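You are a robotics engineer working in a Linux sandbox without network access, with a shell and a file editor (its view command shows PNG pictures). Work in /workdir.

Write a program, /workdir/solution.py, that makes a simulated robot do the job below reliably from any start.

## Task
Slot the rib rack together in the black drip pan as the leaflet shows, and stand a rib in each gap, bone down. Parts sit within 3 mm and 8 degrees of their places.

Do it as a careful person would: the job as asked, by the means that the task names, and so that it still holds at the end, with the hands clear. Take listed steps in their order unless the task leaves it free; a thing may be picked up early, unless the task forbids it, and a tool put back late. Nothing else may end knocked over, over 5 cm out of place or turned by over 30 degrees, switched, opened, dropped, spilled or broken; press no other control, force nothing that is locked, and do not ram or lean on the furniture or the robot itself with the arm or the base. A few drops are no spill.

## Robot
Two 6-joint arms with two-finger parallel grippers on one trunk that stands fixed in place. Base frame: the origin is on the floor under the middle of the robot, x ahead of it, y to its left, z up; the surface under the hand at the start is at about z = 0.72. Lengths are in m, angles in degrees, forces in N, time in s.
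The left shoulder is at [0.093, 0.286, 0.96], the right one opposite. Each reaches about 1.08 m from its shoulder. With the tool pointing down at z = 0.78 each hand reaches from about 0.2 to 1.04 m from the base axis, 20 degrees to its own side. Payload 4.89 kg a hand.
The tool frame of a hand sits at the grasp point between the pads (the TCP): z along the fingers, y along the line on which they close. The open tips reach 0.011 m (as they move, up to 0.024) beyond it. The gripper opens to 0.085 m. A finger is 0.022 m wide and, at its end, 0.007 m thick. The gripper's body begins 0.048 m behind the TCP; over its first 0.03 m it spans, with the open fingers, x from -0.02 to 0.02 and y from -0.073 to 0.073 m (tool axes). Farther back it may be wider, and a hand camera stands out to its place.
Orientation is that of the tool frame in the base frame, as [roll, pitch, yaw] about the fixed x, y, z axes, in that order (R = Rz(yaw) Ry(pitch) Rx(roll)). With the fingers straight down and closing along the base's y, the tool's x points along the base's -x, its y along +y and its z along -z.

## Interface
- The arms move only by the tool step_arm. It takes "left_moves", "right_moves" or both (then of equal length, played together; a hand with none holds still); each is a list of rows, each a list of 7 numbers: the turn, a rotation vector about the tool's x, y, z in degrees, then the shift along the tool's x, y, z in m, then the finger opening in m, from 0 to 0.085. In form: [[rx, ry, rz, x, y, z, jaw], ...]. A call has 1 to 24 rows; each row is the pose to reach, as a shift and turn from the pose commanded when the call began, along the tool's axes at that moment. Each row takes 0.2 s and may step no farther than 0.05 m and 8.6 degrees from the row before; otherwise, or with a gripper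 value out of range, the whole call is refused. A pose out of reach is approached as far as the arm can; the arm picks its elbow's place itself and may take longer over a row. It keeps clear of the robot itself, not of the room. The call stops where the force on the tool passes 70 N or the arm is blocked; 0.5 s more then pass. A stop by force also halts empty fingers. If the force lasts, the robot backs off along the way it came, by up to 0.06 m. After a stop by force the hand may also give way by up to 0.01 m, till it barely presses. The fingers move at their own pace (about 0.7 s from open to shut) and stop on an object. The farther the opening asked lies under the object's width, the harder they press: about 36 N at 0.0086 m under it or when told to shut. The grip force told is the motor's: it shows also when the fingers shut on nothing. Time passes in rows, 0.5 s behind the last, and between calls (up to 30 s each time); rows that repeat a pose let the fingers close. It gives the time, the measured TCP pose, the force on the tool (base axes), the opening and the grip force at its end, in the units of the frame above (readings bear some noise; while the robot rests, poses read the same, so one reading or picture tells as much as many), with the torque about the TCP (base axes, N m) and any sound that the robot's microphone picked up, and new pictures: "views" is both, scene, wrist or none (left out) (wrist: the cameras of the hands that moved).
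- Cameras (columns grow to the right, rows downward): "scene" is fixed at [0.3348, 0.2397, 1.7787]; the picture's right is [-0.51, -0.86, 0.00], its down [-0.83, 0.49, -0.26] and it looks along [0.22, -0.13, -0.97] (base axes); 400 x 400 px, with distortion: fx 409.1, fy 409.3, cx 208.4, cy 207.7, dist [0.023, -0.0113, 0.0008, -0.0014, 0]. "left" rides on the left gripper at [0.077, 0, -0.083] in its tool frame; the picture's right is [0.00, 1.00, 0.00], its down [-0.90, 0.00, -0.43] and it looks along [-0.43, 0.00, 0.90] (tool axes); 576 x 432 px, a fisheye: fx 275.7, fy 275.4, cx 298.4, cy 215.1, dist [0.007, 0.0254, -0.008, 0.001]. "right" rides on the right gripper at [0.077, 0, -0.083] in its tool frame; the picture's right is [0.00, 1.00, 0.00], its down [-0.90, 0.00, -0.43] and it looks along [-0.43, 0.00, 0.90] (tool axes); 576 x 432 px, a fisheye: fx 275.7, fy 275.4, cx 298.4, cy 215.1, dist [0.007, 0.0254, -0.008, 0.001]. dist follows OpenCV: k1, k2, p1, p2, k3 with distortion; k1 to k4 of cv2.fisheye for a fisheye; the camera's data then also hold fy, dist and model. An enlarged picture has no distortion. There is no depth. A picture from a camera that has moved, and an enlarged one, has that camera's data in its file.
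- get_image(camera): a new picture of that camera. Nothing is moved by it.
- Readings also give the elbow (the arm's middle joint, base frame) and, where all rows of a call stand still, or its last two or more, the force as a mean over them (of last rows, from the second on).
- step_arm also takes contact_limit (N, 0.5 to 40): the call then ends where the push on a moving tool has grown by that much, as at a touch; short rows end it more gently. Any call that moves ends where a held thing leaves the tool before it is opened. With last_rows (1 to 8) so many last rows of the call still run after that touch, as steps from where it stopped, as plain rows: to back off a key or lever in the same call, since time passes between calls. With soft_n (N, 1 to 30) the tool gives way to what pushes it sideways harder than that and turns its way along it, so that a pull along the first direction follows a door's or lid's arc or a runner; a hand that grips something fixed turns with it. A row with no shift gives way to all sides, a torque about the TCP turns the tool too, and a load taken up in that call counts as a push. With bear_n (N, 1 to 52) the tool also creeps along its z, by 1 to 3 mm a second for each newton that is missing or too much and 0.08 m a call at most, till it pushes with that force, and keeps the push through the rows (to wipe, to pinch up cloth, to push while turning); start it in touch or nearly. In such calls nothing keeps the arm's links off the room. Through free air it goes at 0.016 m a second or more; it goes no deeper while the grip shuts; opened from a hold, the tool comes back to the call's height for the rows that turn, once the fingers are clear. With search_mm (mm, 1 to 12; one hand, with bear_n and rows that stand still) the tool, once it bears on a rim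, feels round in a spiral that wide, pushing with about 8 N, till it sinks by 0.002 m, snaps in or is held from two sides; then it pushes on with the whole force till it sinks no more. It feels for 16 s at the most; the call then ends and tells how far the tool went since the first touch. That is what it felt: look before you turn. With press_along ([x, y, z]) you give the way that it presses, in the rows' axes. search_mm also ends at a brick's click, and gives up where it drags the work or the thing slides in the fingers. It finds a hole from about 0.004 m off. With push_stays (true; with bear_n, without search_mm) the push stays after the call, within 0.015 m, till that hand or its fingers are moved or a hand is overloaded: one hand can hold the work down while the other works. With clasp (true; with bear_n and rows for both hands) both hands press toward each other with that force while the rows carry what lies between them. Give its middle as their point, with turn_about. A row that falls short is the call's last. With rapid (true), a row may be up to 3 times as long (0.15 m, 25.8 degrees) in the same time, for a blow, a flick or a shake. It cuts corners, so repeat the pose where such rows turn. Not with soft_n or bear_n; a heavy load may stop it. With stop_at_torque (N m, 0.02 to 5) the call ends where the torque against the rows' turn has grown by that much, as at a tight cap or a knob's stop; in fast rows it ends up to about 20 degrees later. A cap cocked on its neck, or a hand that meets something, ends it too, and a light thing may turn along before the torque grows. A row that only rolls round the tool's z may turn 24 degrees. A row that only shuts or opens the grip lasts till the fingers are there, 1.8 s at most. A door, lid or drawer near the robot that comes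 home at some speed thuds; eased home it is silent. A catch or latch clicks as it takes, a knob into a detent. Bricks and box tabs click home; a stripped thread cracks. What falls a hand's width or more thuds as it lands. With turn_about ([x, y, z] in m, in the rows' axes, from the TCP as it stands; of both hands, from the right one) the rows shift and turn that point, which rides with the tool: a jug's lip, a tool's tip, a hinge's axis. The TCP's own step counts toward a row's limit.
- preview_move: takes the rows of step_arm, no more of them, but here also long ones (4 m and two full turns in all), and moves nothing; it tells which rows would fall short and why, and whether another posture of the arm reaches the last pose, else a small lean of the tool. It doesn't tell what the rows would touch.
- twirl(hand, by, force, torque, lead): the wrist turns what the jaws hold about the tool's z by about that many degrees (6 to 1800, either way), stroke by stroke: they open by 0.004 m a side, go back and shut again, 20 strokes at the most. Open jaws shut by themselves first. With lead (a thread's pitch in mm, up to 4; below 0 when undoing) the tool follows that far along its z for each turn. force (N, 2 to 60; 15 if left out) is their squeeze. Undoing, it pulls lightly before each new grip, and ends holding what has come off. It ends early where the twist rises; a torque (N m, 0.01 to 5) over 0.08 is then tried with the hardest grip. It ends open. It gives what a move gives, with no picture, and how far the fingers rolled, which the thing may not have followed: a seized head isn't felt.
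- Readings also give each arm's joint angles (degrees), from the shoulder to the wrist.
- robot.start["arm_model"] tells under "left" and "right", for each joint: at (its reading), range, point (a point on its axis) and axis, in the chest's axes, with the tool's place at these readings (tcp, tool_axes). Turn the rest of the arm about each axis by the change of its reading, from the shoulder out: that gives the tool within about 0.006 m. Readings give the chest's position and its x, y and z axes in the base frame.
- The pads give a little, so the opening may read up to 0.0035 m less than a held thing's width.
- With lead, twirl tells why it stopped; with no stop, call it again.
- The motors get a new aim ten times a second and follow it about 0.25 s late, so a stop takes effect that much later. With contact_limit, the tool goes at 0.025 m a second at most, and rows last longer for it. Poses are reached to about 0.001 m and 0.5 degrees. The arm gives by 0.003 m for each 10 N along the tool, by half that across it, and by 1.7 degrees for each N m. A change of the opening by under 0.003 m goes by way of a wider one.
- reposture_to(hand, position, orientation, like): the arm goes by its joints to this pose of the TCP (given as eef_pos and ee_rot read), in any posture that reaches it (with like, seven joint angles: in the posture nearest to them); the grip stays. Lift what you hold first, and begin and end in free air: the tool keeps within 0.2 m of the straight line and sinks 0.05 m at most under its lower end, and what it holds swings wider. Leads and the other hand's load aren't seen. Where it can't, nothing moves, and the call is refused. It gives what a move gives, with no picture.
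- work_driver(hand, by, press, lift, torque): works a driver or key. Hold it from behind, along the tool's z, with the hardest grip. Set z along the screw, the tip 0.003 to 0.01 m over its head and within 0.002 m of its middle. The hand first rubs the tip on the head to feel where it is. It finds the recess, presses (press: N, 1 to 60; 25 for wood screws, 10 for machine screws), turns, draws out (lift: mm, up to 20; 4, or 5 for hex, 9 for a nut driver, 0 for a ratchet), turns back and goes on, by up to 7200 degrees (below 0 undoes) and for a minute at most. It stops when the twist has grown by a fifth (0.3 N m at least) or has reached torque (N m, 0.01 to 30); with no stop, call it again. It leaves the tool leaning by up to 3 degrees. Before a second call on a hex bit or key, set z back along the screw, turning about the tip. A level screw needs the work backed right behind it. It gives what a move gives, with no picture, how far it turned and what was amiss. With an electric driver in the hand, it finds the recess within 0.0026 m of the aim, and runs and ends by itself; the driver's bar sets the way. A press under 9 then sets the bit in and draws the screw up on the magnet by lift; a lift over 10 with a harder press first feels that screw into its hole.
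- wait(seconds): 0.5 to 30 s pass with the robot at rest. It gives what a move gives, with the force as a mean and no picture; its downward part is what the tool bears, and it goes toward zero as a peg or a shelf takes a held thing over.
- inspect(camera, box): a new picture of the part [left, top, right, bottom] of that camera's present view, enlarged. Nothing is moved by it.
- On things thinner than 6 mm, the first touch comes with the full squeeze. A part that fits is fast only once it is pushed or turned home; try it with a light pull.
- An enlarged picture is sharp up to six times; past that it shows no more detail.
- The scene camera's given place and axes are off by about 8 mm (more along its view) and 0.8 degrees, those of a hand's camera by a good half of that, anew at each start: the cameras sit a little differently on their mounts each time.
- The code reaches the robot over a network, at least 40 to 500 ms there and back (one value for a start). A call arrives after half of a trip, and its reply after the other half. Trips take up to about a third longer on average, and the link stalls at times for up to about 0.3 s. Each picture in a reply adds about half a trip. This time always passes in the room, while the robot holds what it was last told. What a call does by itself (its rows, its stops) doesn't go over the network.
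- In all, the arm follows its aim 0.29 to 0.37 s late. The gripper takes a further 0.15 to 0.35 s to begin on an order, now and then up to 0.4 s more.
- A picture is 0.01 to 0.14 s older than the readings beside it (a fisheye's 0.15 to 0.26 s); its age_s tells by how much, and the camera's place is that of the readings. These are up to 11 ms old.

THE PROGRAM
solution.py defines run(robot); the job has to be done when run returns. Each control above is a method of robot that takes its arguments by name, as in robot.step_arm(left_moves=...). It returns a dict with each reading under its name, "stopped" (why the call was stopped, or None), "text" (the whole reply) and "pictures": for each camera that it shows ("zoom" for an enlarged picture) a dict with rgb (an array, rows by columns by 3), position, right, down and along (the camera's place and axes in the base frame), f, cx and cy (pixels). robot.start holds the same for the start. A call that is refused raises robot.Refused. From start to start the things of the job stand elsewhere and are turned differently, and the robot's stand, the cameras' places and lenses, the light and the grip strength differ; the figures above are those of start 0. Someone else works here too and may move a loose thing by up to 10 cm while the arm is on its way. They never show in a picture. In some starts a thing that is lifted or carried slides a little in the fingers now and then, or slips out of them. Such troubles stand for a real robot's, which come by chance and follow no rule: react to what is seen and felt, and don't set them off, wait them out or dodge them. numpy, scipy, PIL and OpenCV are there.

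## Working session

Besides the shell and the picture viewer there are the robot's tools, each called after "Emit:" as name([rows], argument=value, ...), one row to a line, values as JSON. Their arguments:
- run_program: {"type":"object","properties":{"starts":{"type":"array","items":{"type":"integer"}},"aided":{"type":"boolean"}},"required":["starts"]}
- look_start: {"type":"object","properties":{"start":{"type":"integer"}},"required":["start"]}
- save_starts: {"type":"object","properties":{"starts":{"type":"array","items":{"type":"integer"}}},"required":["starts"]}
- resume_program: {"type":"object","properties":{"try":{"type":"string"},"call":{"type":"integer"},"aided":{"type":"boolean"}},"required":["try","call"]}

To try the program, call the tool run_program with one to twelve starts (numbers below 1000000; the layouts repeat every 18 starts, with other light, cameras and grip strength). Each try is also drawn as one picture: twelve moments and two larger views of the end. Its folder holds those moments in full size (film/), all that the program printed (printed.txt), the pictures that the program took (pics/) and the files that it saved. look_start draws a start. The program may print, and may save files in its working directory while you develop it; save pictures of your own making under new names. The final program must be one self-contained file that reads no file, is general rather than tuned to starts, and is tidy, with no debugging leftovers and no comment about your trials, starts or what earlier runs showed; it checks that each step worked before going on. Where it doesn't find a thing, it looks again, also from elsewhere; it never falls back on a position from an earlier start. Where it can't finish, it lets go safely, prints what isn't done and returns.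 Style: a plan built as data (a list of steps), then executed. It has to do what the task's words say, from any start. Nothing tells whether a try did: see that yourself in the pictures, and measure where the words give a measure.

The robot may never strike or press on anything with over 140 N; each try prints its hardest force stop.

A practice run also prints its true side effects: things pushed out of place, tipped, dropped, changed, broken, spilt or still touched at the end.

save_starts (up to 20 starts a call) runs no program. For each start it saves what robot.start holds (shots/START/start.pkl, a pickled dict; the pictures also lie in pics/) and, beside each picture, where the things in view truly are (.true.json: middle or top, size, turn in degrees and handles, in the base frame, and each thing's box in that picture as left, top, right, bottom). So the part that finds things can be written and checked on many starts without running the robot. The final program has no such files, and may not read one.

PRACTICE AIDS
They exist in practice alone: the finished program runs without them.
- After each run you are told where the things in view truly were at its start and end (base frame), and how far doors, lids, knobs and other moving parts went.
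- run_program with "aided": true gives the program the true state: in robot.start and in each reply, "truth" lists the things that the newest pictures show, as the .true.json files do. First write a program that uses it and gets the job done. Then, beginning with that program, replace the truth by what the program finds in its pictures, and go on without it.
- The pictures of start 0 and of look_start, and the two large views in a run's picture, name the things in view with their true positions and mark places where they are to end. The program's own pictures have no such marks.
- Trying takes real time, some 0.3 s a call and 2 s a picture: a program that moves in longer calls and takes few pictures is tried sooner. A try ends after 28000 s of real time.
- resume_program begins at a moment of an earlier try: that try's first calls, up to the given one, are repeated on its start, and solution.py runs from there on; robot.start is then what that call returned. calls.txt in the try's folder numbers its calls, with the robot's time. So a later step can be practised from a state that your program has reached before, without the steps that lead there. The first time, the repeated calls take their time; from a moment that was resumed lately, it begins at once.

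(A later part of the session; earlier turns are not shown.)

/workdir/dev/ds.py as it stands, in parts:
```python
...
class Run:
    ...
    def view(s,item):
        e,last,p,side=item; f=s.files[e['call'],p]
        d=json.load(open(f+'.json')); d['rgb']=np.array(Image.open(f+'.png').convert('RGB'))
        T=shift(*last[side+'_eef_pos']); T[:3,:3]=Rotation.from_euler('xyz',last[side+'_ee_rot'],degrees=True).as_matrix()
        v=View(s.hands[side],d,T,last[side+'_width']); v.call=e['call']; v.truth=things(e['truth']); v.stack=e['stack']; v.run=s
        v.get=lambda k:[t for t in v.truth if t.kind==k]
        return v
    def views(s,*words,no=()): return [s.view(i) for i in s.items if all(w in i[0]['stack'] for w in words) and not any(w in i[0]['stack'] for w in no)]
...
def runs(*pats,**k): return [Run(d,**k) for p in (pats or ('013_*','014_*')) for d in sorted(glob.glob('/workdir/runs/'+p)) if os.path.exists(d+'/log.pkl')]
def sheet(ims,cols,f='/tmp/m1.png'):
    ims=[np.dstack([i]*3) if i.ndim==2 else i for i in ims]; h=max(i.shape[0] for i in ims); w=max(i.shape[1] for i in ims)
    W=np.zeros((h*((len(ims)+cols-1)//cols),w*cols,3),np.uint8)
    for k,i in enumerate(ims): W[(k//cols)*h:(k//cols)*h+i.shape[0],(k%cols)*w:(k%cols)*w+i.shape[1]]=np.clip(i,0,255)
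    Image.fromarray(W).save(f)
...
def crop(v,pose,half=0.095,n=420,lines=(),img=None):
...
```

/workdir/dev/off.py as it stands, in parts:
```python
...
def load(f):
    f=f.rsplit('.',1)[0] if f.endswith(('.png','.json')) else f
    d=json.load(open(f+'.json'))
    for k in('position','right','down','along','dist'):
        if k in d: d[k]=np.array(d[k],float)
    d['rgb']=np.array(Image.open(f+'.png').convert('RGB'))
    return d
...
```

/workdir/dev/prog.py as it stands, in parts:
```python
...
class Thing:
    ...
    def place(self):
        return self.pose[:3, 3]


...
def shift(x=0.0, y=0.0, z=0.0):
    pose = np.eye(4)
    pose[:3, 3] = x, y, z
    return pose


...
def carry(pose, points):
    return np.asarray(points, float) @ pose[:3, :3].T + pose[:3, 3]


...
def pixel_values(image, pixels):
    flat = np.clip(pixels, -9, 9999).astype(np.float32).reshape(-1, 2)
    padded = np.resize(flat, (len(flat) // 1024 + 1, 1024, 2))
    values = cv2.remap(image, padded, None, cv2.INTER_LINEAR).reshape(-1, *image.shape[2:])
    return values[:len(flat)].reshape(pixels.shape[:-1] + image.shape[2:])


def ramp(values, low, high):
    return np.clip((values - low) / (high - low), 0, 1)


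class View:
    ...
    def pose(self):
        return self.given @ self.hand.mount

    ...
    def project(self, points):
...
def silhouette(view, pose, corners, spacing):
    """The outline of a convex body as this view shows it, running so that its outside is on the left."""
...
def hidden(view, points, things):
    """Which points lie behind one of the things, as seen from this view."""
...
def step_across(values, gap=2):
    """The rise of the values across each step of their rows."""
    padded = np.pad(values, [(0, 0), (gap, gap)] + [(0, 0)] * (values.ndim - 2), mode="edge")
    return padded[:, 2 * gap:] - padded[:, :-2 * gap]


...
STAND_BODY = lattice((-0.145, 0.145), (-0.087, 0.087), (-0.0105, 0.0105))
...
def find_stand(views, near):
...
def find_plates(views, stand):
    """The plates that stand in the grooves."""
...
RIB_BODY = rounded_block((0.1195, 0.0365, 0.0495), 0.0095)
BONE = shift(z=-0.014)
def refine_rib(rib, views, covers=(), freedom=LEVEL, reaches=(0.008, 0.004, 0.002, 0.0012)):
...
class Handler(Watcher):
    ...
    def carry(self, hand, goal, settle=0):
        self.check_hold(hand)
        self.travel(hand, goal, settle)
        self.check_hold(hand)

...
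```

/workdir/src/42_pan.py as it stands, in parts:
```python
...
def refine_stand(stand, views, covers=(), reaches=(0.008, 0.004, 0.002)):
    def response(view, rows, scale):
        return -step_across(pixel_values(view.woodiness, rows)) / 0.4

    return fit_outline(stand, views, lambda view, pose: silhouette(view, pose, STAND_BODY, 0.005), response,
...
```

Emit:
run_program(starts=[59,66,71], aided=true)

```text
start 59: the program ran to its end; ended at 562 s after 355 calls; force stops 0; side effects: none; picture: runs/017_start59/film.png
truly, at the start (base frame, m): long slotted rail middle [0.754, 0.141, 0.746], turned 1.0 degrees; long slotted rail middle [0.753, 0.176, 0.746], turned 1.0 degrees; divider plate middle [0.677, 0.21, 0.76], turned 1.0 degrees; divider plate middle [0.829, 0.213, 0.76], turned 1.0 degrees; divider plate middle [0.676, 0.245, 0.76], turned 1.0 degrees; divider plate middle [0.828, 0.248, 0.76], turned 1.0 degrees; divider plate middle [0.675, 0.28, 0.76], turned 1.0 degrees; rubbed beef rib middle [0.668, -0.338, 0.75], turned -85.0 degrees; rubbed beef rib middle [1.002, -0.261, 0.746], turned 125.0 degrees; rubbed beef rib middle [0.772, -0.349, 0.75], turned -87.0 degrees; rubbed beef rib middle [0.842, -0.346, 0.75], turned -90.0 degrees; grooved plate stand middle [0.753, 0.211, 0.73], turned -89.0 degrees; white rib tray middle [0.737, -0.35, 0.727], turned -88.0 degrees; black drip pan middle [0.76, -0.057, 0.732], turned -90.0 degrees; glaze cup middle [0.68, -0.496, 0.735], turned -90.0 degrees
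truly, at the end (base frame, m): long slotted rail middle [0.795, -0.056, 0.742], turned 90.0 degrees; long slotted rail middle [0.725, -0.056, 0.742], turned 90.0 degrees; divider plate middle [0.76, 0.054, 0.762], turned 0.0 degrees; divider plate middle [0.76, -0.001, 0.762], turned 0.0 degrees; divider plate middle [0.76, -0.056, 0.762], turned 0.0 degrees; divider plate middle [0.76, -0.111, 0.762], turned 0.0 degrees; divider plate middle [0.76, -0.166, 0.762], turned 0.0 degrees; rubbed beef rib middle [0.761, 0.025, 0.786], turned 0.0 degrees; rubbed beef rib middle [0.76, -0.14, 0.786], turned 180.0 degrees; rubbed beef rib middle [0.761, -0.03, 0.786], turned 0.0 degrees; rubbed beef rib middle [0.761, -0.084, 0.786], turned 180.0 degrees; glaze cup middle [0.68, -0.496, 0.735], turned -90.0 degrees; brown takeaway box left lid wing middle [0.627, -0.693, 0.721], turned to 0.0 degrees (shut 90.0, open 0.0)
truly, parts that move: brown takeaway box lid flap turns from 90 (shut) to 0 (open) degrees: 0 at the start, 0 to 0 on the way, 0 at the end; brown takeaway box left lid wing turns from 90 (shut) to 0 (open) degrees: 0 at the start, 0 to 0 on the way, 0 at the end

start 66: the program ran to its end; ended at 68 s after 35 calls; force stops 0; side effects: none; picture: runs/017_start66/film.png
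truly, at the start (base frame, m): long slotted rail middle [0.812, 0.207, 0.746], turned -2.0 degrees; long slotted rail middle [0.813, 0.242, 0.746], turned -2.0 degrees; divider plate middle [0.738, 0.279, 0.76], turned -2.0 degrees; divider plate middle [0.89, 0.274, 0.76], turned -2.0 degrees; divider plate middle [0.739, 0.314, 0.76], turned -2.0 degrees; divider plate middle [0.891, 0.309, 0.76], turned -2.0 degrees; divider plate middle [0.74, 0.349, 0.76], turned -2.0 degrees; rubbed beef rib middle [0.645, -0.292, 0.75], turned -88.0 degrees; rubbed beef rib middle [0.73, -0.286, 0.75], turned 99.0 degrees; rubbed beef rib middle [0.943, -0.175, 0.746], turned -2.0 degrees; rubbed beef rib middle [0.855, -0.292, 0.75], turned -92.0 degrees; white rib tray middle [0.75, -0.292, 0.727], turned -90.0 degrees; glaze cup middle [0.68, -0.446, 0.735], turned -90.0 degrees; slaw cup middle [0.8, -0.446, 0.735], turned -90.0 degrees; black drip pan middle [0.76, -0.007, 0.732], turned -90.0 degrees; brown takeaway box lid flap middle [0.74, -0.543, 0.721], turned to 0.0 degrees (shut 90.0, open 0.0)
truly, at the end (base frame, m): long slotted rail middle [0.812, 0.207, 0.746], turned -2.0 degrees; long slotted rail middle [0.813, 0.242, 0.746], turned -2.0 degrees; divider plate middle [0.738, 0.279, 0.76], turned -2.0 degrees; divider plate middle [0.89, 0.274, 0.76], turned -2.0 degrees; divider plate middle [0.739, 0.314, 0.76], turned -2.0 degrees; divider plate middle [0.891, 0.309, 0.76], turned -2.0 degrees; divider plate middle [0.74, 0.349, 0.76], turned -2.0 degrees; rubbed beef rib middle [0.645, -0.292, 0.75], turned -88.0 degrees; rubbed beef rib middle [0.73, -0.286, 0.75], turned 99.0 degrees; rubbed beef rib middle [0.943, -0.175, 0.746], turned -2.0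 degrees; rubbed beef rib middle [0.855, -0.292, 0.75], turned -92.0 degrees; brown takeaway box left lid wing middle [0.627, -0.643, 0.721], turned to 0.0 degrees (shut 90.0, open 0.0); glaze cup middle [0.68, -0.446, 0.735], turned -90.0 degrees; brown takeaway box left back ear middle [0.617, -0.755, 0.721], turned to 0.0 degrees (shut 90.0, open 0.0)
truly, parts that move: brown takeaway box lid flap turns from 90 (shut) to 0 (open) degrees: 0 at the start, 0 to 0 on the way, 0 at the end; brown takeaway box left lid wing turns from 90 (shut) to 0 (open) degrees: 0 at the start, 0 to 0 on the way, 0 at the end; brown takeaway box left back ear turns from 90 (shut) to 0 (open) degrees: 0 at the start, 0 to 0 on the way, 0 at the end
Stopped: no arm reaches a divider. Not done: rail 1 in its clips; rail 2 in its clips; divider 1 across the rails; divider 2 across the rails; divider 3 across the rails; divider 4 across the rails; divider 5 across the rails; a close look at the ribs; a rib in gap 1; a rib in gap 2; a rib in gap 3; a rib in gap 4; the last look at the ribs; hands clear.

start 71: the program ran to its end; ended at 561 s after 331 calls; force stops 0; side effects: none; picture: runs/017_start71/film.png
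truly, at the start (base frame, m): long slotted rail middle [0.716, 0.207, 0.746], turned -3.0 degrees; long slotted rail middle [0.718, 0.242, 0.746], turned -3.0 degrees; divider plate middle [0.644, 0.281, 0.76], turned -3.0 degrees; divider plate middle [0.795, 0.272, 0.76], turned -3.0 degrees; divider plate middle [0.646, 0.316, 0.76], turned -3.0 degrees; divider plate middle [0.798, 0.307, 0.76], turned -3.0 degrees; divider plate middle [0.648, 0.351, 0.76], turned -3.0 degrees; rubbed beef rib middle [0.684, -0.316, 0.75], turned -101.0 degrees; rubbed beef rib middle [0.913, -0.062, 0.746], turned 101.0 degrees; rubbed beef rib middle [0.808, -0.305, 0.75], turned -88.0 degrees; rubbed beef rib middle [0.865, -0.315, 0.75], turned 95.0 degrees; white rib tray middle [0.773, -0.306, 0.727], turned -89.0 degrees; black drip pan middle [0.76, -0.007, 0.732], turned -90.0 degrees; glaze cup middle [0.68, -0.446, 0.735], turned -90.0 degrees; slaw cup middle [0.8, -0.446, 0.735], turned -90.0 degrees; grooved plate stand middle [0.72, 0.277, 0.73], turned -93.0 degrees
truly, at the end (base frame, m): long slotted rail middle [0.795, -0.007, 0.742], turned 90.0 degrees; long slotted rail middle [0.725, -0.007, 0.742], turned 90.0 degrees; divider plate middle [0.76, 0.103, 0.762], turned 0.0 degrees; divider plate middle [0.76, 0.048, 0.762], turned 0.0 degrees; divider plate middle [0.759, -0.007, 0.762], turned 0.0 degrees; divider plate middle [0.76, -0.062, 0.762], turned 0.0 degrees; divider plate middle [0.76, -0.117, 0.762], turned 0.0 degrees; rubbed beef rib middle [0.761, 0.076, 0.786], turned 180.0 degrees; rubbed beef rib middle [0.761, 0.022, 0.786], turned 179.0 degrees; rubbed beef rib middle [0.761, -0.089, 0.786], turned 0.0 degrees; rubbed beef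 rib middle [0.762, -0.034, 0.786], turned 0.0 degrees; brown takeaway box left lid wing middle [0.627, -0.643, 0.721], turned to 0.0 degrees (shut 90.0, open 0.0); glaze cup middle [0.68, -0.446, 0.735], turned -90.0 degrees; brown takeaway box left back ear middle [0.617, -0.755, 0.721], turned to 0.0 degrees (shut 90.0, open 0.0)
truly, parts that move: brown takeaway box lid flap turns from 90 (shut) to 0 (open) degrees: 0 at the start, 0 to 0 on the way, 0 at the end; brown takeaway box left lid wing turns from 90 (shut) to 0 (open) degrees: 0 at the start, 0 to 0 on the way, 0 at the end; brown takeaway box left back ear turns from 90 (shut) to 0 (open) degrees: 0 at the start, 0 to 0 on the way, 0 at the end; brown takeaway box lid turns from 90 (shut) to 0 (open) degrees: 0 at the start, 0 to 0 on the way, 0 at the end; brown takeaway box right lid wing turns from 90 (shut) to 0 (open) degrees: 0 at the start, 0 to 0 on the way, 0 at the end
```

```bash
cd /workdir; python3 dev/lg.py 017_start66 | cut -c1-200; for s in 59 71; do echo == $s; python3 dev/lg.py 017_start$s | grep -v "confirm\|check_pan\|take " | cut -c1-220; done
```

```text
26 44 calibrate 1489 None
26 44 locate_pan [ 0.76   -0.0074  0.732 ]
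32 60 locate_plates [0.8148 0.2949 0.7305] rr
32 60 survey 4 [1.0853 0.0788 0.8379]
32 60 slide_nearer raised Trouble('no arm reaches a divider')
== 59
26 46 calibrate 1487 None
26 46 locate_pan [ 0.7596 -0.0568  0.732 ]
33 70 locate_plates [0.7517 0.2107 0.7305] rrddddd
33 70 survey 4 [1.0523 0.0081 0.8379]
50 94 lower rail 1 in its clips [ 0.7948 -0.0571  0.7705] [-0.0005  0.      0.0001]
50 94 work_in 4 0.0001
55 103 feel_height rail 1 in its clips -0.0001
72 127 lower rail 2 in its clips [ 0.7246 -0.0594  0.772 ] [ 0.0002 -0.0013  0.0086]
  !! 74 134.0 ['bear_down', 'work_in', 'insert'] [] stopped in row 2 (right hand): it sank and bears again, or is held from two sides; the com
74 134 work_in 4 -0.0
83 146 locate_pan [ 0.7592 -0.0564  0.732 ]
88 166 feel_height rail 2 in its clips -0.0001
105 189 lower divider 1 across the rails [0.7593 0.0537 0.7906] [ 0.0004  0.0007 -0.0002]
105 189 work_in 4 -0.0002
110 198 feel_height divider 1 across the rails -0.0003
127 219 lower divider 2 across the rails [ 0.742  -0.0012  0.7929] [0.0006 0.0006 0.0127]
128 222 work_in 4 0.0002
133 232 feel_height divider 2 across the rails 0.0
150 254 lower divider 3 across the rails [ 0.7563 -0.0562  0.7932] [-0.0004 -0.0006  0.0001]
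150 254 work_in 4 0.0001
155 264 feel_height divider 3 across the rails -0.0002
172 286 lower divider 4 across the rails [ 0.7415 -0.1111  0.7929] [0.0002 0.0004 0.0125]
173 289 work_in 4 0.0001
178 300 feel_height divider 4 across the rails 0.0
195 323 lower divider 5 across the rails [ 0.7562 -0.1662  0.7915] [-0.0001 -0.0001  0.0003]
195 323 work_in 4 0.0003
200 333 feel_height divider 5 across the rails -0.0003
206 340 locate_ribs 4 [(1.001, -0.261, 0.745, 0), (0.843, -0.347, 0.748, 0), (0.668, -0.337, 0.749, 0), (0.772, -0.348, 0.748, 0)]
212 348 locate_ribs 4 [(1.001, -0.261, 0.745, 0), (0.842, -0.345, 0.749, 0), (0.668, -0.337, 0.749, 0), (0.772, -0.348, 0.748, 0)]
227 372 lower a rib in gap 1 [0.7607 0.0262 0.8188] [ 0.001  -0.0002 -0.0009]
246 400 lower a rib in gap 2 [ 0.7582 -0.0292  0.8173] [ 0.0005 -0.0008 -0.0009]
265 429 lower a rib in gap 3 [ 0.7627 -0.084   0.8184] [ 0.0001  0.0003 -0.0016]
284 458 set_down [ 0.6682 -0.3368  0.749 ]
290 467 locate_ribs 4 [(0.669, -0.336, 0.749, 0), (0.76, 0.027, 0.786, 0), (0.76, -0.029, 0.786, 0), (0.76, -0.083, 0.786, 0)]
305 490 lower a rib in gap 4 [ 0.7615 -0.139   0.819 ] [-0.0008 -0.001  -0.0013]
315 501 locate_pan [ 0.7601 -0.0564  0.732 ]
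321 512 locate_ribs 4 [(0.761, 0.029, 0.786, 0), (0.76, -0.083, 0.785, 0), (0.759, -0.139, 0.788, 0), (0.759, -0.03, 0.79, 0)]
336 533 lower a rib in gap 1 [0.7601 0.026  0.8206] [-0.0003 -0.0008 -0.    ]
346 544 locate_pan [ 0.76   -0.0565  0.732 ]
352 555 locate_ribs 4 [(0.759, 0.026, 0.787, 0), (0.759, -0.029, 0.789, 0), (0.76, -0.141, 0.784, 10), (0.76, -0.083, 0.785, 0)]
== 71
26 47 calibrate 1531 None
26 47 locate_pan [ 0.76   -0.0073  0.732 ]
32 66 locate_plates [0.7198 0.2756 0.7305] rrddddd
32 66 survey 4 [ 1.0679 -0.0281  0.8379]
49 91 lower rail 1 in its clips [ 0.795  -0.0072  0.7693] [ 0.0001 -0.0001 -0.    ]
49 91 work_in 4 -0.0
54 101 feel_height rail 1 in its clips -0.0002
71 128 lower rail 2 in its clips [ 0.725  -0.0039  0.7716] [ 0.0001 -0.0007  0.0003]
71 128 work_in 4 0.0003
76 137 feel_height rail 2 in its clips 0.0
94 167 lower divider 1 across the rails [0.7569 0.1029 0.7916] [-0.0001  0.0004 -0.    ]
94 167 work_in 4 -0.0
99 177 feel_height divider 1 across the rails -0.0001
116 201 lower divider 2 across the rails [0.7285 0.0482 0.7916] [-0.0002 -0.0003 -0.0001]
116 201 work_in 4 -0.0001
121 212 feel_height divider 2 across the rails 0.0
138 236 lower divider 3 across the rails [ 0.7552 -0.0066  0.792 ] [ 0.0001 -0.0003 -0.0001]
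138 236 work_in 4 -0.0001
143 247 feel_height divider 3 across the rails 0.0
150 270 slide_nearer [0.7968 0.3058 0.76  ]
156 281 locate_plates [0.7195 0.2753 0.7305] dd
173 306 lower divider 4 across the rails [ 0.7573 -0.0618  0.792 ] [-0.0002  0.0002  0.0001]
173 306 work_in 4 0.0001
178 317 feel_height divider 4 across the rails -0.0001
195 343 lower divider 5 across the rails [ 0.7563 -0.1171  0.7914] [ 0.0006 -0.0001  0.0001]
195 343 work_in 4 0.0001
200 353 feel_height divider 5 across the rails 0.0
207 366 locate_ribs 4 [(0.913, -0.062, 0.744, 0), (0.864, -0.315, 0.749, 0), (0.684, -0.316, 0.749, 0), (0.807, -0.305, 0.748, 0)]
213 375 locate_ribs 4 [(0.684, -0.315, 0.749, 0), (0.865, -0.316, 0.749, 0), (0.808, -0.305, 0.748, 0), (0.913, -0.062, 0.744, 0)]
228 401 lower a rib in gap 1 [0.7609 0.0753 0.817 ] [0.0003 0.0005 0.0002]
248 437 lower a rib in gap 2 [0.7377 0.0204 0.8192] [ 0.0006  0.0001 -0.0003]
270 472 locate_pan [ 0.7603 -0.0062  0.732 ]
274 480 lower a rib in gap 3 [ 0.7581 -0.0337  0.8225] [ 0.0012  0.0001 -0.0006]
293 510 lower a rib in gap 4 [ 0.7616 -0.0889  0.8174] [ 0.0002 -0.0004 -0.0008]
303 522 locate_pan [ 0.7609 -0.0072  0.732 ]
318 543 lower a rib in gap 1 [0.7595 0.0753 0.8219] [ 0.0001  0.0004 -0.0004]
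328 554 locate_pan [ 0.7608 -0.0071  0.732 ]
```

```bash
cd /workdir/dev; cat > t.py <<'EOF'
from ds import *
r=runs('017_start66')[0]
vs=r.views('locate_plates')
print(len(vs),[ (v.call,v.tool[:3,3]) for v in vs])
T=[t for v in r.views() for t in v.get('stand')]; print(T[0].place if T else None)
st,share=find_stand(vs,np.array([0.8148,0.2949,0.73])); print(st.place,share)
ims=[]
for v in vs:
    im=v.rgb.copy(); P,_=silhouette(v,st.pose,STAND_BODY,0.005)
    for p in v.project(carry(st.pose,P)): cv2.circle(im,(int(p[0]),int(p[1])),1,(255,0,0),-1)
    ims.append(im)
ims.append(vs[0].woodiness*255)
sheet(ims,2)
EOF
python3 t.py
```

```text
3 [(28, array([0.81, 0.21, 0.91])), (30, array([0.8 , 0.21, 0.92])), (32, array([0.79, 0.21, 0.92]))]
[0.81 0.28 0.73]
[0.81 0.29 0.73] 0.6548117154811716
```

View /tmp/m1.png

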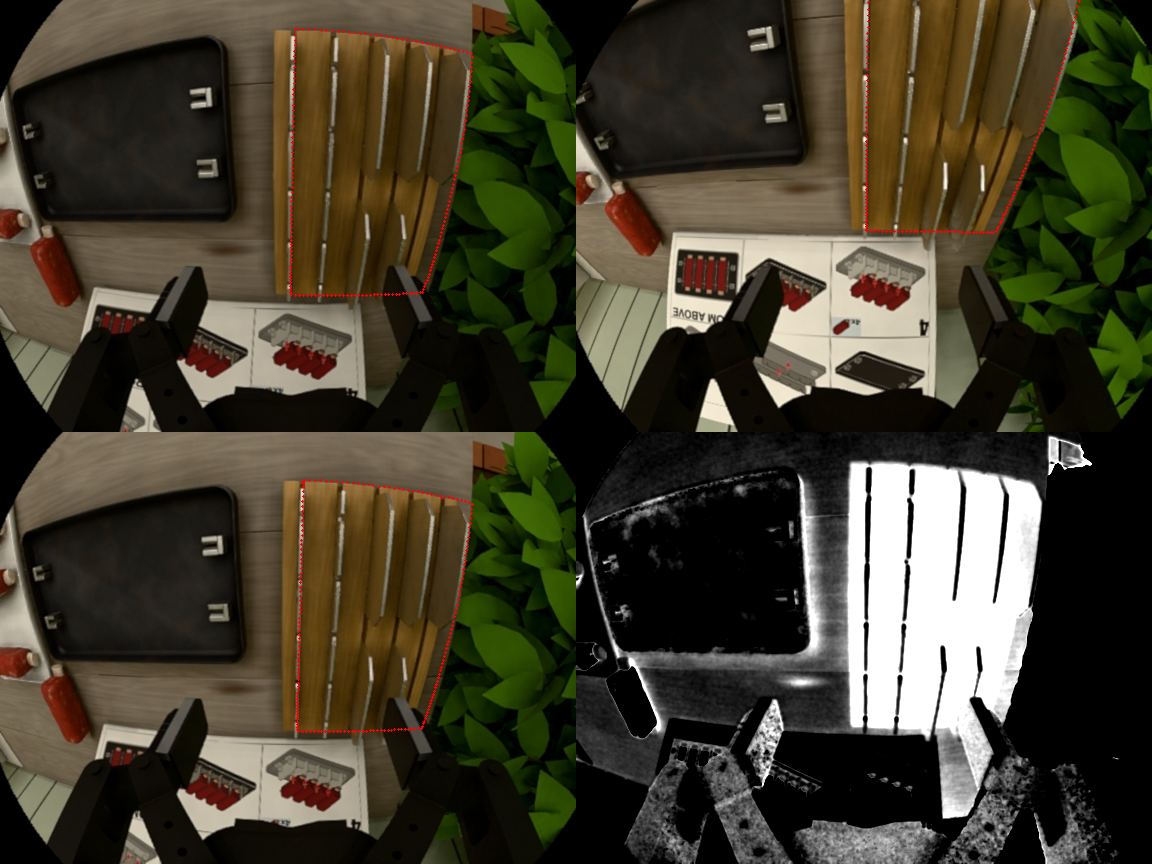

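```bash
cd /workdir; python3 - <<'EOF'
s=open('src/42_pan.py').read()
s=s.replace('''        return -step_across(pixel_values(view.woodiness, rows)) / 0.4
''','''        wood = pixel_values(view.woodiness, rows)
        return -step_across(wood) / 0.4 * (1 - ramp(np.roll(wood, -14, axis=1), 0.75, 0.95))
''')
open('src/42_pan.py','w').write(s)
EOF
cd dev; cat > t.py <<'EOF'
from ds import *
for r in runs('013_*','014_*','016_*','017_*'):
    vs=r.views('locate_plates')
    T=[t for v in r.views() for t in v.get('stand')]
    if not vs or not T: print(r.name,'no'); continue
    for k in range(0,len(vs)-2,3):
        t=([t for t in vs[k].get('stand')] or T)[0]
        st,share=find_stand(vs[k:k+3],t.place); print(r.name,1000*(st.place-t.place)[:2],round(share,2),''.join(p.kind[0] for p in find_plates(vs[k:k+3],st)))
EOF
python3 t.py; cat > t2.py <<'EOF'
from ds import *
for r in runs('016_*','017_start59','017_start71'):
    vs=r.views('inspect','study',no=('locate_ribs','stand_rib'))
    for k in range(0,len(vs)-2,3):
        V=vs[k:k+3]; ribs=V[0].get('rib'); cov=V[0].get('rail')+V[0].get('divider')
        for rib in sorted(ribs,key=lambda t:-t.place[1]):
            o=[x for x in ribs if x is not rib]
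            print(r.name,V[0].call,rib.place*1000,end=' ')
            for W in (V,V[:1],V[1:2],V[2:]):
                p,s,c=refine_rib(Thing('rib',rib.pose),W,cov+o); print('|',1000*(p[:2,3]-rib.place[:2]),round(s,2),c,end=' ')
            print()
EOF
python3 t2.py
```

```text
013_start38 no
014_start36 no
014_start41 no
014_start43 no
014_start45 no
014_start48 no
014_start50 no
014_start53 no
016_start54 [-0.46  1.22] 0.62 rrddddd
016_start54 [-0.07  2.13] 0.8 dd
017_start59 [-1.3  -0.24] 0.7 rrddddd
017_start66 [ 0.06 -2.26] 0.62 rrddddd
017_start71 [-0.22 -1.36] 0.68 rrddddd
017_start71 [-0.45 -1.68] 0.71 dd
016_start54 304 [704. 127. 786.] | [-0.68  0.37] 0.71 197 | [1.2  2.07] 0.47 52 | [-0.82  0.37] 0.89 54 | [-1.32  0.39] 0.97 102 
016_start54 304 [705.  76. 786.] | [-1.13  0.45] 0.69 200 | [0.31 0.81] 0.76 86 | [-1.05  0.14] 0.75 83 | [-1.24  0.4 ] 0.98 63 
016_start54 304 [703.  17. 786.] | [0.23 1.14] 0.78 228 | [1.15 1.44] 0.93 105 | [-0.13  0.59] 0.83 94 | [-1.1   0.65] 0.74 50 
016_start54 304 [702. -37. 786.] | [-0.94  0.63] 0.8 181 | [ 1.41 -3.21] 0.62 46 | [-0.81  0.5 ] 0.96 87 | [-2.    1.27] 0.78 49 
017_start59 311 [761.  28. 786.] | [0.07 0.81] 0.72 204 | [1.46 1.87] 0.71 83 | [-1.12  0.4 ] 0.83 55 | [-1.34  0.88] 0.9 93 
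017_start59 311 [761. -30. 786.] | [-0.71  0.83] 0.74 218 | [1.17 0.43] 0.83 95 | [-1.41  2.52] 0.51 45 | [-0.22  0.17] 0.63 69 
017_start59 311 [761. -84. 786.] | [-0.85  0.78] 0.82 242 | [0.63 0.84] 0.86 99 | [-1.97  0.58] 0.91 104 | [-0.98  1.29] 0.82 54 
017_start59 311 [ 760. -140.  786.] | [-0.7  0.1] 0.62 159 | [ 0.94 -0.81] 0.64 74 | [-2.31 -0.54] 0.52 57 | [-1.27  0.8 ] 0.8 52 
017_start59 342 [761.  25. 786.] | [-1.31  0.56] 0.82 198 | [0.19 2.23] 0.5 51 | [-2.12  0.04] 0.91 58 | [-1.61  0.54] 0.85 88 
017_start59 342 [761. -30. 786.] | [-0.64  0.95] 0.83 243 | [0.02 0.55] 0.86 95 | [-1.72  2.73] 0.5 48 | [ 0.01 -0.39] 0.59 64 
017_start59 342 [761. -84. 786.] | [-0.99  0.98] 0.87 254 | [-0.07  1.06] 0.96 106 | [-2.09  0.86] 0.9 104 | [-0.71  0.85] 0.82 54 
017_start59 342 [ 760. -140.  786.] | [ 0.22 -0.14] 0.55 152 | [ 0.51 -0.51] 0.65 73 | [-2.1  -0.31] 0.52 57 | [-1.13  0.21] 0.78 51 
017_start71 299 [761.  77. 786.] | [-1.92 -0.3 ] 0.71 189 | [1.45 0.58] 0.5 56 | [-1.59 -0.28] 0.81 51 | [-2.01 -0.32] 0.94 102 
017_start71 299 [761.  22. 786.] | [-0.62 -0.34] 0.8 231 | [2.32 0.8 ] 0.57 65 | [-1.23 -0.45] 0.83 60 | [-0.63 -2.34] 0.55 61 
017_start71 299 [762. -34. 786.] | [-0.82  0.7 ] 0.87 257 | [0.51 0.86] 0.83 91 | [-1.43  0.51] 0.89 102 | [-0.68  0.47] 0.93 62 
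017_start71 299 [761. -89. 786.] | [-0.55 -0.09] 0.77 197 | [ 2.09 -2.16] 0.45 50 | [-1.15 -0.08] 0.9 101 | [-0.5   1.02] 0.88 56 
017_start71 324 [761.  76. 786.] | [-1.47 -0.49] 0.8 201 | [1.5  1.36] 0.49 51 | [-0.8  -0.54] 0.86 54 | [-1.56 -0.45] 0.98 107 
017_start71 324 [761.  22. 786.] | [-0.7  -0.22] 0.79 228 | [2.07 1.  ] 0.57 65 | [-1.11 -0.36] 0.86 63 | [-0.36 -2.18] 0.56 62 
017_start71 324 [762. -34. 786.] | [-1.02  0.87] 0.83 243 | [0.66 1.08] 0.83 91 | [-1.19  0.59] 0.89 101 | [-1.03  0.63] 0.91 61 
017_start71 324 [761. -89. 786.] | [-0.23  0.03] 0.76 192 | [ 1.26 -1.82] 0.51 54 | [-1.28  0.12] 0.89 99 | [-0.81  1.05] 0.94 61 
```

```bash
cd /workdir/dev; cat > t2.py <<'EOF'
from ds import *
r=runs('017_start59')[0]
V=r.views('inspect','study',no=('locate_ribs','stand_rib'))[3:6]+r.views('check_rib')[-2:-1]
ims=[]
for v in V:
    ribs=v.get('rib'); cov=v.get('rail')+v.get('divider'); L=[]
    for rib in ribs:
        P,_=silhouette(v,rib.pose,RIB_BODY,0.003); P=carry(rib.pose,P); h=hidden(v,P,cov+[x for x in ribs if x is not rib]+[Thing('bone',rib.pose@BONE)])
        L+=[(P[~h],(0,255,0))]
    ims.append(crop(v,shift(0.76,-0.057,0.79),0.14,560,L))
sheet(ims,2)
for r in runs('016_*','017_start59','017_start71'):
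    for v in r.views('check_rib',no=('study',)):
        ribs=v.get('rib'); cov=v.get('rail')+v.get('divider'); rib=min(ribs,key=lambda t:np.linalg.norm(t.place-v.tool[:3,3]))
        p,s,c=refine_rib(Thing('rib',rib.pose),[v],cov+[x for x in ribs if x is not rib]); print(r.name,v.call,1000*(p[:2,3]-rib.place[:2]),round(s,2),c)
EOF
python3 t2.py
```

```text
016_start54 223 [-0.93  0.16] 0.97 106
016_start54 241 [-1.13  0.18] 0.97 107
016_start54 260 [-0.21  0.61] 0.96 107
016_start54 278 [-0.71  0.95] 0.98 109
016_start54 302 [-0.96  0.3 ] 0.96 107
016_start54 340 [-1.6   0.64] 0.92 102
017_start59 231 [-1.28  0.79] 0.94 102
017_start59 250 [-1.5   0.71] 0.98 105
017_start59 269 [-1.28  0.94] 0.96 107
017_start59 309 [-1.34  0.48] 0.94 105
017_start59 340 [-1.91  1.  ] 0.92 101
017_start71 232 [-1.33 -0.04] 0.93 99
017_start71 252 [-1.1  -0.14] 0.98 109
017_start71 278 [-1.83  0.55] 0.92 100
017_start71 297 [-1.17 -0.15] 0.94 101
017_start71 322 [-1.03 -0.24] 0.92 100
```

View /tmp/m1.png

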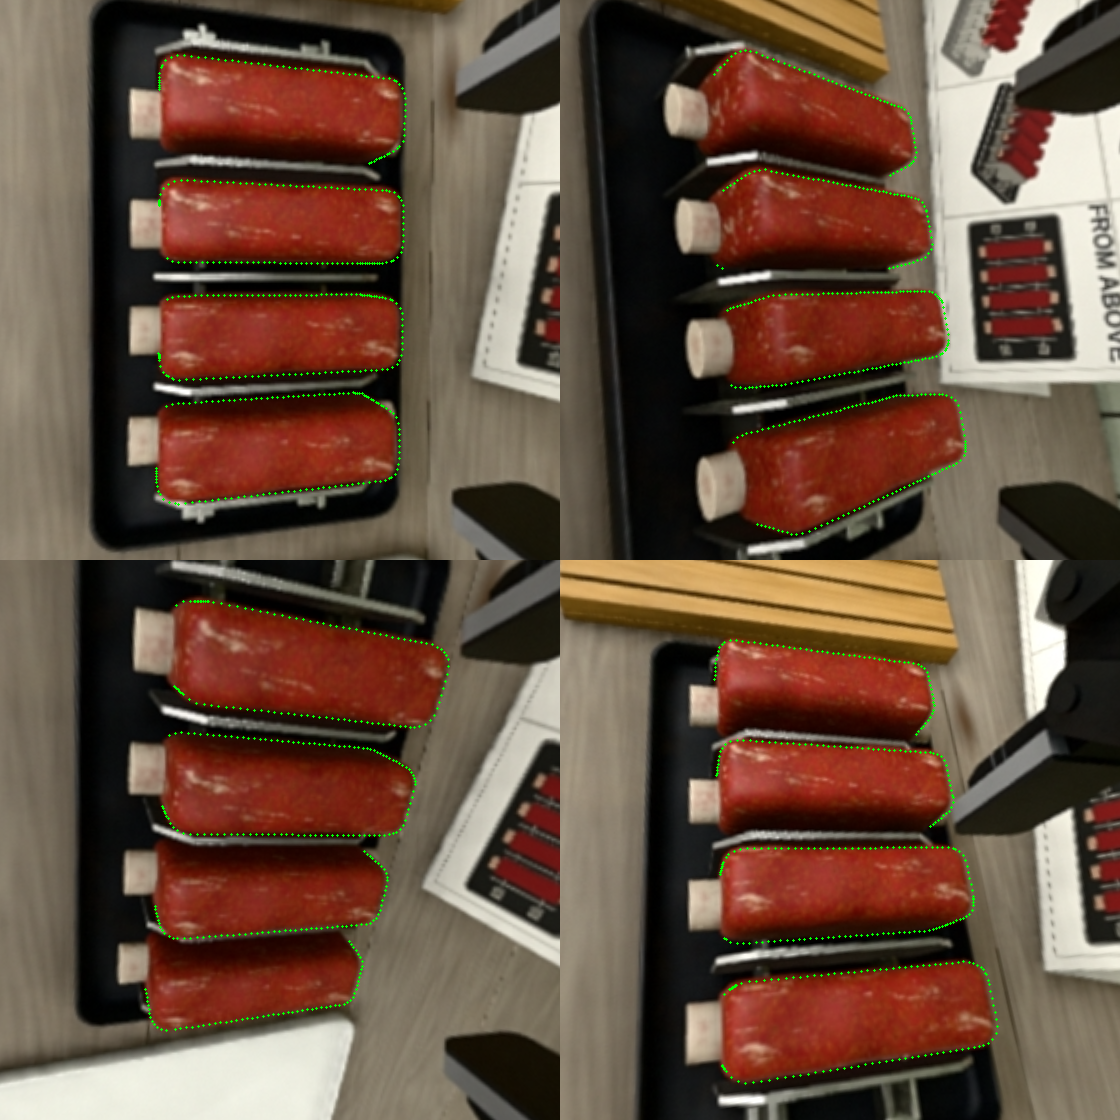

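```bash
cd /workdir; for d in runs/01[0-7]_*; do if [ -f $d/log.pkl ]; then python3 - $d <<'EOF'
import pickle,sys
log=pickle.load(open(sys.argv[1]+'/log.pkl','rb'))
if isinstance(log,list):
  for i,e in enumerate(log):
    if isinstance(e,dict) and e.get('stopped') and ('left the' in e['stopped'] or 'slip' in e['stopped'] or 'lost' in e['stopped']):
        print(sys.argv[1],e['call'],e['clock'],e['stopped'][:100],[x for x in e['stack'] if x not in('play','move','g','call')][:3])
EOF
fi; done; grep -il "slip\|drop\|lost" runs/01*/printed.txt; for f in runs/011_*/printed.txt; do echo $f $(head -c 300 $f | tr '\n' '|'); done
```

```text
runs/014_start50 202 306.0 stopped in row 7 (left hand): the held thing left the tool; the commanded pose is now the measured o ['travel', 'carry', 'lower']
runs/011_start20/printed.txt
runs/011_start24/printed.txt
runs/011_start31/printed.txt
runs/014_start48/printed.txt
runs/014_start50/printed.txt
runs/011_start18/printed.txt 10.6 long slotted rail [0.68, 0.251, 0.746] ('left', 0, 0, -90)| grip 0.003 19.5 [1.1, -0.5, 0.6] [0.02, -0.01, 0.08]| put [-0.5 -0.2 0. ] [-0.5, 0.2, 1.0] [0.1, 0.0, -0.03] False| now [0.745, 0.042, 0.742] -90.0 0 [0.724, 0.76] pan [0.71, 0.043, 0.732] -90.0 stand [0.677, 0.321, 0.73] -88.0|
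runs/011_start19/printed.txt 11.3 long slotted rail [0.758, 0.204, 0.746] ('left', 0, 0, -90)| grip 0.003 38.2 [1.2, -1.1, -1.4] [0.02, -0.2, -0.14]| put [0. 1. 0.1] [0.8, 0.3, -1.9] [0.14, 0.0, -0.05] False| now [0.795, -0.008, 0.742] -90.0 0 [0.724, 0.76] pan [0.76, -0.007, 0.732] -90.0 stand [0.749, 0.274, 0.73] -82.
runs/011_start20/printed.txt 11.2 long slotted rail [0.775, 0.209, 0.746] ('left', 0, 0, -90)| grip 0.0028 25.8 [0.0, 0.3, -0.4] [0.02, -0.04, -0.02]| SLID 31.0 long slotted rail [-0.9 -0.4 23.4] [-0.3 -0.2 23.3] 4 -90.0 w 0.0028| put [ 0.4 -0.1 7.4] [-0.1, 2.0, -0.9] [-0.08, 0.01, -0.04] True| MOVED 33.0 long slotted ra
runs/011_start23/printed.txt 9.4 long slotted rail [0.754, 0.141, 0.746] ('left', 0, 0, -90)| grip 0.0026 17.7 [-1.5, 0.6, -0.3] [0.02, -0.04, 0.0]| put [1. 1.1 8.1] [-2.5, -1.7, -2.2] [-0.01, 0.03, -0.03] True| MOVED 28.4 long slotted rail [np.float64(0.7958134268624105), np.float64(-0.05659987099848518), np.float64(0.74
runs/011_start24/printed.txt 11.1 long slotted rail [0.734, 0.185, 0.746] ('left', 0, 0, -90)| grip 0.0026 36.3 [-0.6, 0.8, -0.2] [0.04, -0.03, -0.01]| put [ 0.4 -0.7 8.1] [0.0, -2.1, -1.6] [0.0, 0.03, 0.08] True| MOVED 32.4 long slotted rail [np.float64(0.7952007491487351), np.float64(-0.007075636168391378), np.float64(0
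runs/011_start25/printed.txt 14.6 long slotted rail [0.713, 0.29, 0.746] ('left', 0, 0, -90)| grip 0.0033 35.6 [0.4, 2.1, 0.8] [0.08, -0.05, 0.15]| SLID 34.4 long slotted rail [-0.6 0.2 24.1] [-0.8 0.3 24.4] 3 -90.0 w 0.0028| put [0.7 0.6 9.1] [-0.8, 2.9, 0.1] [-0.11, 0.05, -0.05] True| MOVED 36.0 long slotted rail [np.
runs/011_start26/printed.txt 10.1 long slotted rail [0.711, 0.203, 0.746] ('left', 0, 0, -90)| grip 0.0026 25.3 [-1.0, -0.3, 0.0] [-0.04, 0.04, 0.03]| put [-0.8 -0.7 1.5] [2.9, -1.1, -0.4] [0.12, -0.07, 0.04] False| now [0.795, -0.007, 0.742] -90.0 0 [0.724, 0.76] pan [0.76, -0.007, 0.732] -90.0 stand [0.71, 0.273, 0.73]
runs/011_start28/printed.txt 11.2 long slotted rail [0.743, 0.249, 0.746] ('left', 0, 0, -90)| grip 0.0031 32.2 [0.7, 0.5, -0.6] [0.01, 0.03, -0.03]| SLID 28.0 long slotted rail [-1.8 -0.1 23.5] [-0.6 -0.6 23.9] 3 -90.0 w 0.0031| put [0.1 0.9 8.5] [-1.3, 3.2, -1.8] [-0.11, 0.03, -0.03] True| MOVED 30.0 long slotted rail [
runs/011_start29/printed.txt 9.1 long slotted rail [0.81, 0.09, 0.746] ('left', 0, 0, -90)| grip 0.0028 30.5 [0.3, -0.6, -0.2] [-0.03, -0.12, -0.07]| put [-0.8 0. 0.6] [-0.8, 0.9, -2.2] [0.0, -0.02, -0.01] False| now [0.795, -0.107, 0.742] -90.0 0 [0.724, 0.76] pan [0.76, -0.107, 0.732] -90.0 stand [0.814, 0.16, 0.73]
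runs/011_start31/printed.txt 10.5 long slotted rail [0.766, 0.103, 0.746] ('left', 0, 0, -90)| !! 13.2 the left forearm leant on something, up to 52 N| !! 15.3 the left forearm leant on something, up to 74 N| !! STOP 15.3 stopped in row 3 (left hand): the arm was blocked (forearm on something outside); the commanded pose is
runs/011_start32/printed.txt 11.8 long slotted rail [0.706, 0.202, 0.746] ('left', 0, 0, -90)| grip 0.0028 35.6 [0.7, 1.1, 0.3] [0.03, 0.03, -0.06]| put [ 0.8 -0.9 2.7] [-1.0, -0.4, 4.2] [-0.18, 0.09, -0.03] False| now [0.795, -0.006, 0.742] -90.0 0 [0.724, 0.76] pan [0.76, -0.007, 0.732] -90.0 stand [0.711, 0.271, 0.73]
runs/011_start33/printed.txt 11.3 long slotted rail [0.704, 0.237, 0.746] ('left', 0, 0, -90)| grip 0.0028 31.3 [-0.6, 0.5, -0.3] [0.02, -0.01, -0.14]| put [ 0.2 -1. -0.9] [0.4, 0.1, -2.8] [0.02, -0.01, 0.0] False| now [0.745, 0.042, 0.742] -90.0 0 [0.724, 0.76] pan [0.71, 0.043, 0.732] -90.0 stand [0.704, 0.307, 0.73] -
```

```bash
cd /workdir; grep -ih "slip\|drop\|lost" runs/011_start20/printed.txt runs/011_start24/printed.txt runs/011_start31/printed.txt runs/014_start48/printed.txt runs/014_start50/printed.txt | cut -c1-330 | head -14; python3 - <<'EOF'
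import pickle
for d,a,b in (('014_start50',198,204),):
    log=pickle.load(open(f'runs/{d}/log.pkl','rb'))
    for e in log:
        if 'note' not in e and a<=e['call']<=b: print(e['call'],e.get('clock'),e.get('left_eef_pos'),e.get('left_width'),[(t['centre'],t['yaw'],t['tilt']) for t in e['truth'] if 'divider' in t['name']][-2:],e['notes'])
EOF
```

```text
LOST
LOST
LOST
    raise Dropped
<run_path>.Dropped
    raise Dropped
<run_path>.Dropped
198 301.2 [0.6388, 0.3475, 0.7894] 0.0025 [([0.759, -0.062, 0.762], 0.0, 0), ([0.641, 0.347, 0.76], -4.0, 0)] []
199 None None None [([0.759, -0.062, 0.762], 0.0, 0), ([0.641, 0.347, 0.76], -4.0, 0)] []
200 302.6 [0.6385, 0.3476, 0.81] 0.0025 [([0.759, -0.062, 0.762], 0.0, 0), ([0.64, 0.347, 0.781], -4.0, 0)] []
201 304.0 [0.6406, 0.3467, 0.8971] 0.0025 [([0.759, -0.062, 0.762], 0.0, 0), ([0.642, 0.347, 0.868], -4.0, 0)] []
202 306.0 [0.5661, 0.1817, 0.8984] 0.0003 [([0.759, -0.062, 0.762], 0.0, 0), ([0.625, 0.265, 0.742], -2.0, 90)] ['stopped in row 7 (left hand): the held thing left the tool; the commanded pose is now the measured one']
```

```bash
cd /workdir; for s in 20 24 31; do echo == $s; grep -i -B3 -A1 "lost" runs/011_start$s/printed.txt | cut -c1-260; done; python3 - <<'EOF'
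import pickle
log=pickle.load(open('runs/014_start48/log.pkl','rb'))
for e in [e for e in log if 'note' not in e][-6:]: print(e['call'],e.get('clock'),e.get('left_eef_pos'),e.get('left_width'),e.get('right_eef_pos'),e.get('right_width'),[(t['centre'],t['yaw'],t['tilt']) for t in e['truth'] if t['tilt']>5 or t['centre'][2]>0.79],e.get('stopped'),e['notes'])
EOF
```

```text
== 20
  !! 352.4 stopped in row 1 (right hand): the held thing left the tool; the commanded pose is now the measured one
  !! STOP 352.4 stopped in row 1 (right hand): the held thing left the tool; the commanded pose is now the measured one
  MOVED 352.4 rubbed beef rib [0.834, -0.3, 0.752] -85.0 -> [0.815, -0.301, 0.743] -85.0 90 [0.724, 0.762]
LOST
== 24
  SLID 309.4 rubbed beef rib [ 5.4 -0.5 63.9] [ 4.8  0.2 71. ] 0 68.0 w 0.0252
  !! 310.6 right hand out of reach, approached as far as the arm can: row 1 (row 1: joint 3 at its end (1 is at the shoulder); short by 0.02 m and 0.0 degrees)
  SLID 310.6 rubbed beef rib [ 8.8 -1.  72.8] [ 5.4 -0.5 63.9] 0 68.0 w 0.0252
LOST
== 31
  !! 229.7 stopped in row 13 (right hand): the held thing left the tool; the commanded pose is now the measured one
  !! STOP 229.7 stopped in row 13 (right hand): the held thing left the tool; the commanded pose is now the measured one
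  MOVED 229.7 rubbed beef rib [0.684, -0.405, 0.87] -91.0 -> [0.705, -0.126, 0.786] 180.0 0 [0.76, 0.812]
LOST
126 208.9 [0.3593, 0.3787, 1.0485] 0.0002 [0.7299, 0.2841, 0.8239] 0.0165 [([0.735, 0.283, 0.76], -2.0, 6)] None []
127 211.1 [0.3593, 0.3787, 1.0485] 0.0002 [0.7298, 0.2836, 0.7918] 0.0165 [([0.735, 0.283, 0.76], -2.0, 6)] None []
128 212.6 [0.3593, 0.3786, 1.0485] 0.0002 [0.73, 0.2826, 0.7916] 0.0031 [] None []
129 None None None None None [] None []
130 213.9 [0.3594, 0.3787, 1.0484] 0.0002 [0.7289, 0.2843, 0.8102] 0.0028 [] None []
131 215.3 [0.3592, 0.3786, 1.0485] 0.0002 [0.7294, 0.2828, 0.8968] 0.0 [([0.733, 0.25, 0.742], -2.0, 90)] None []
```

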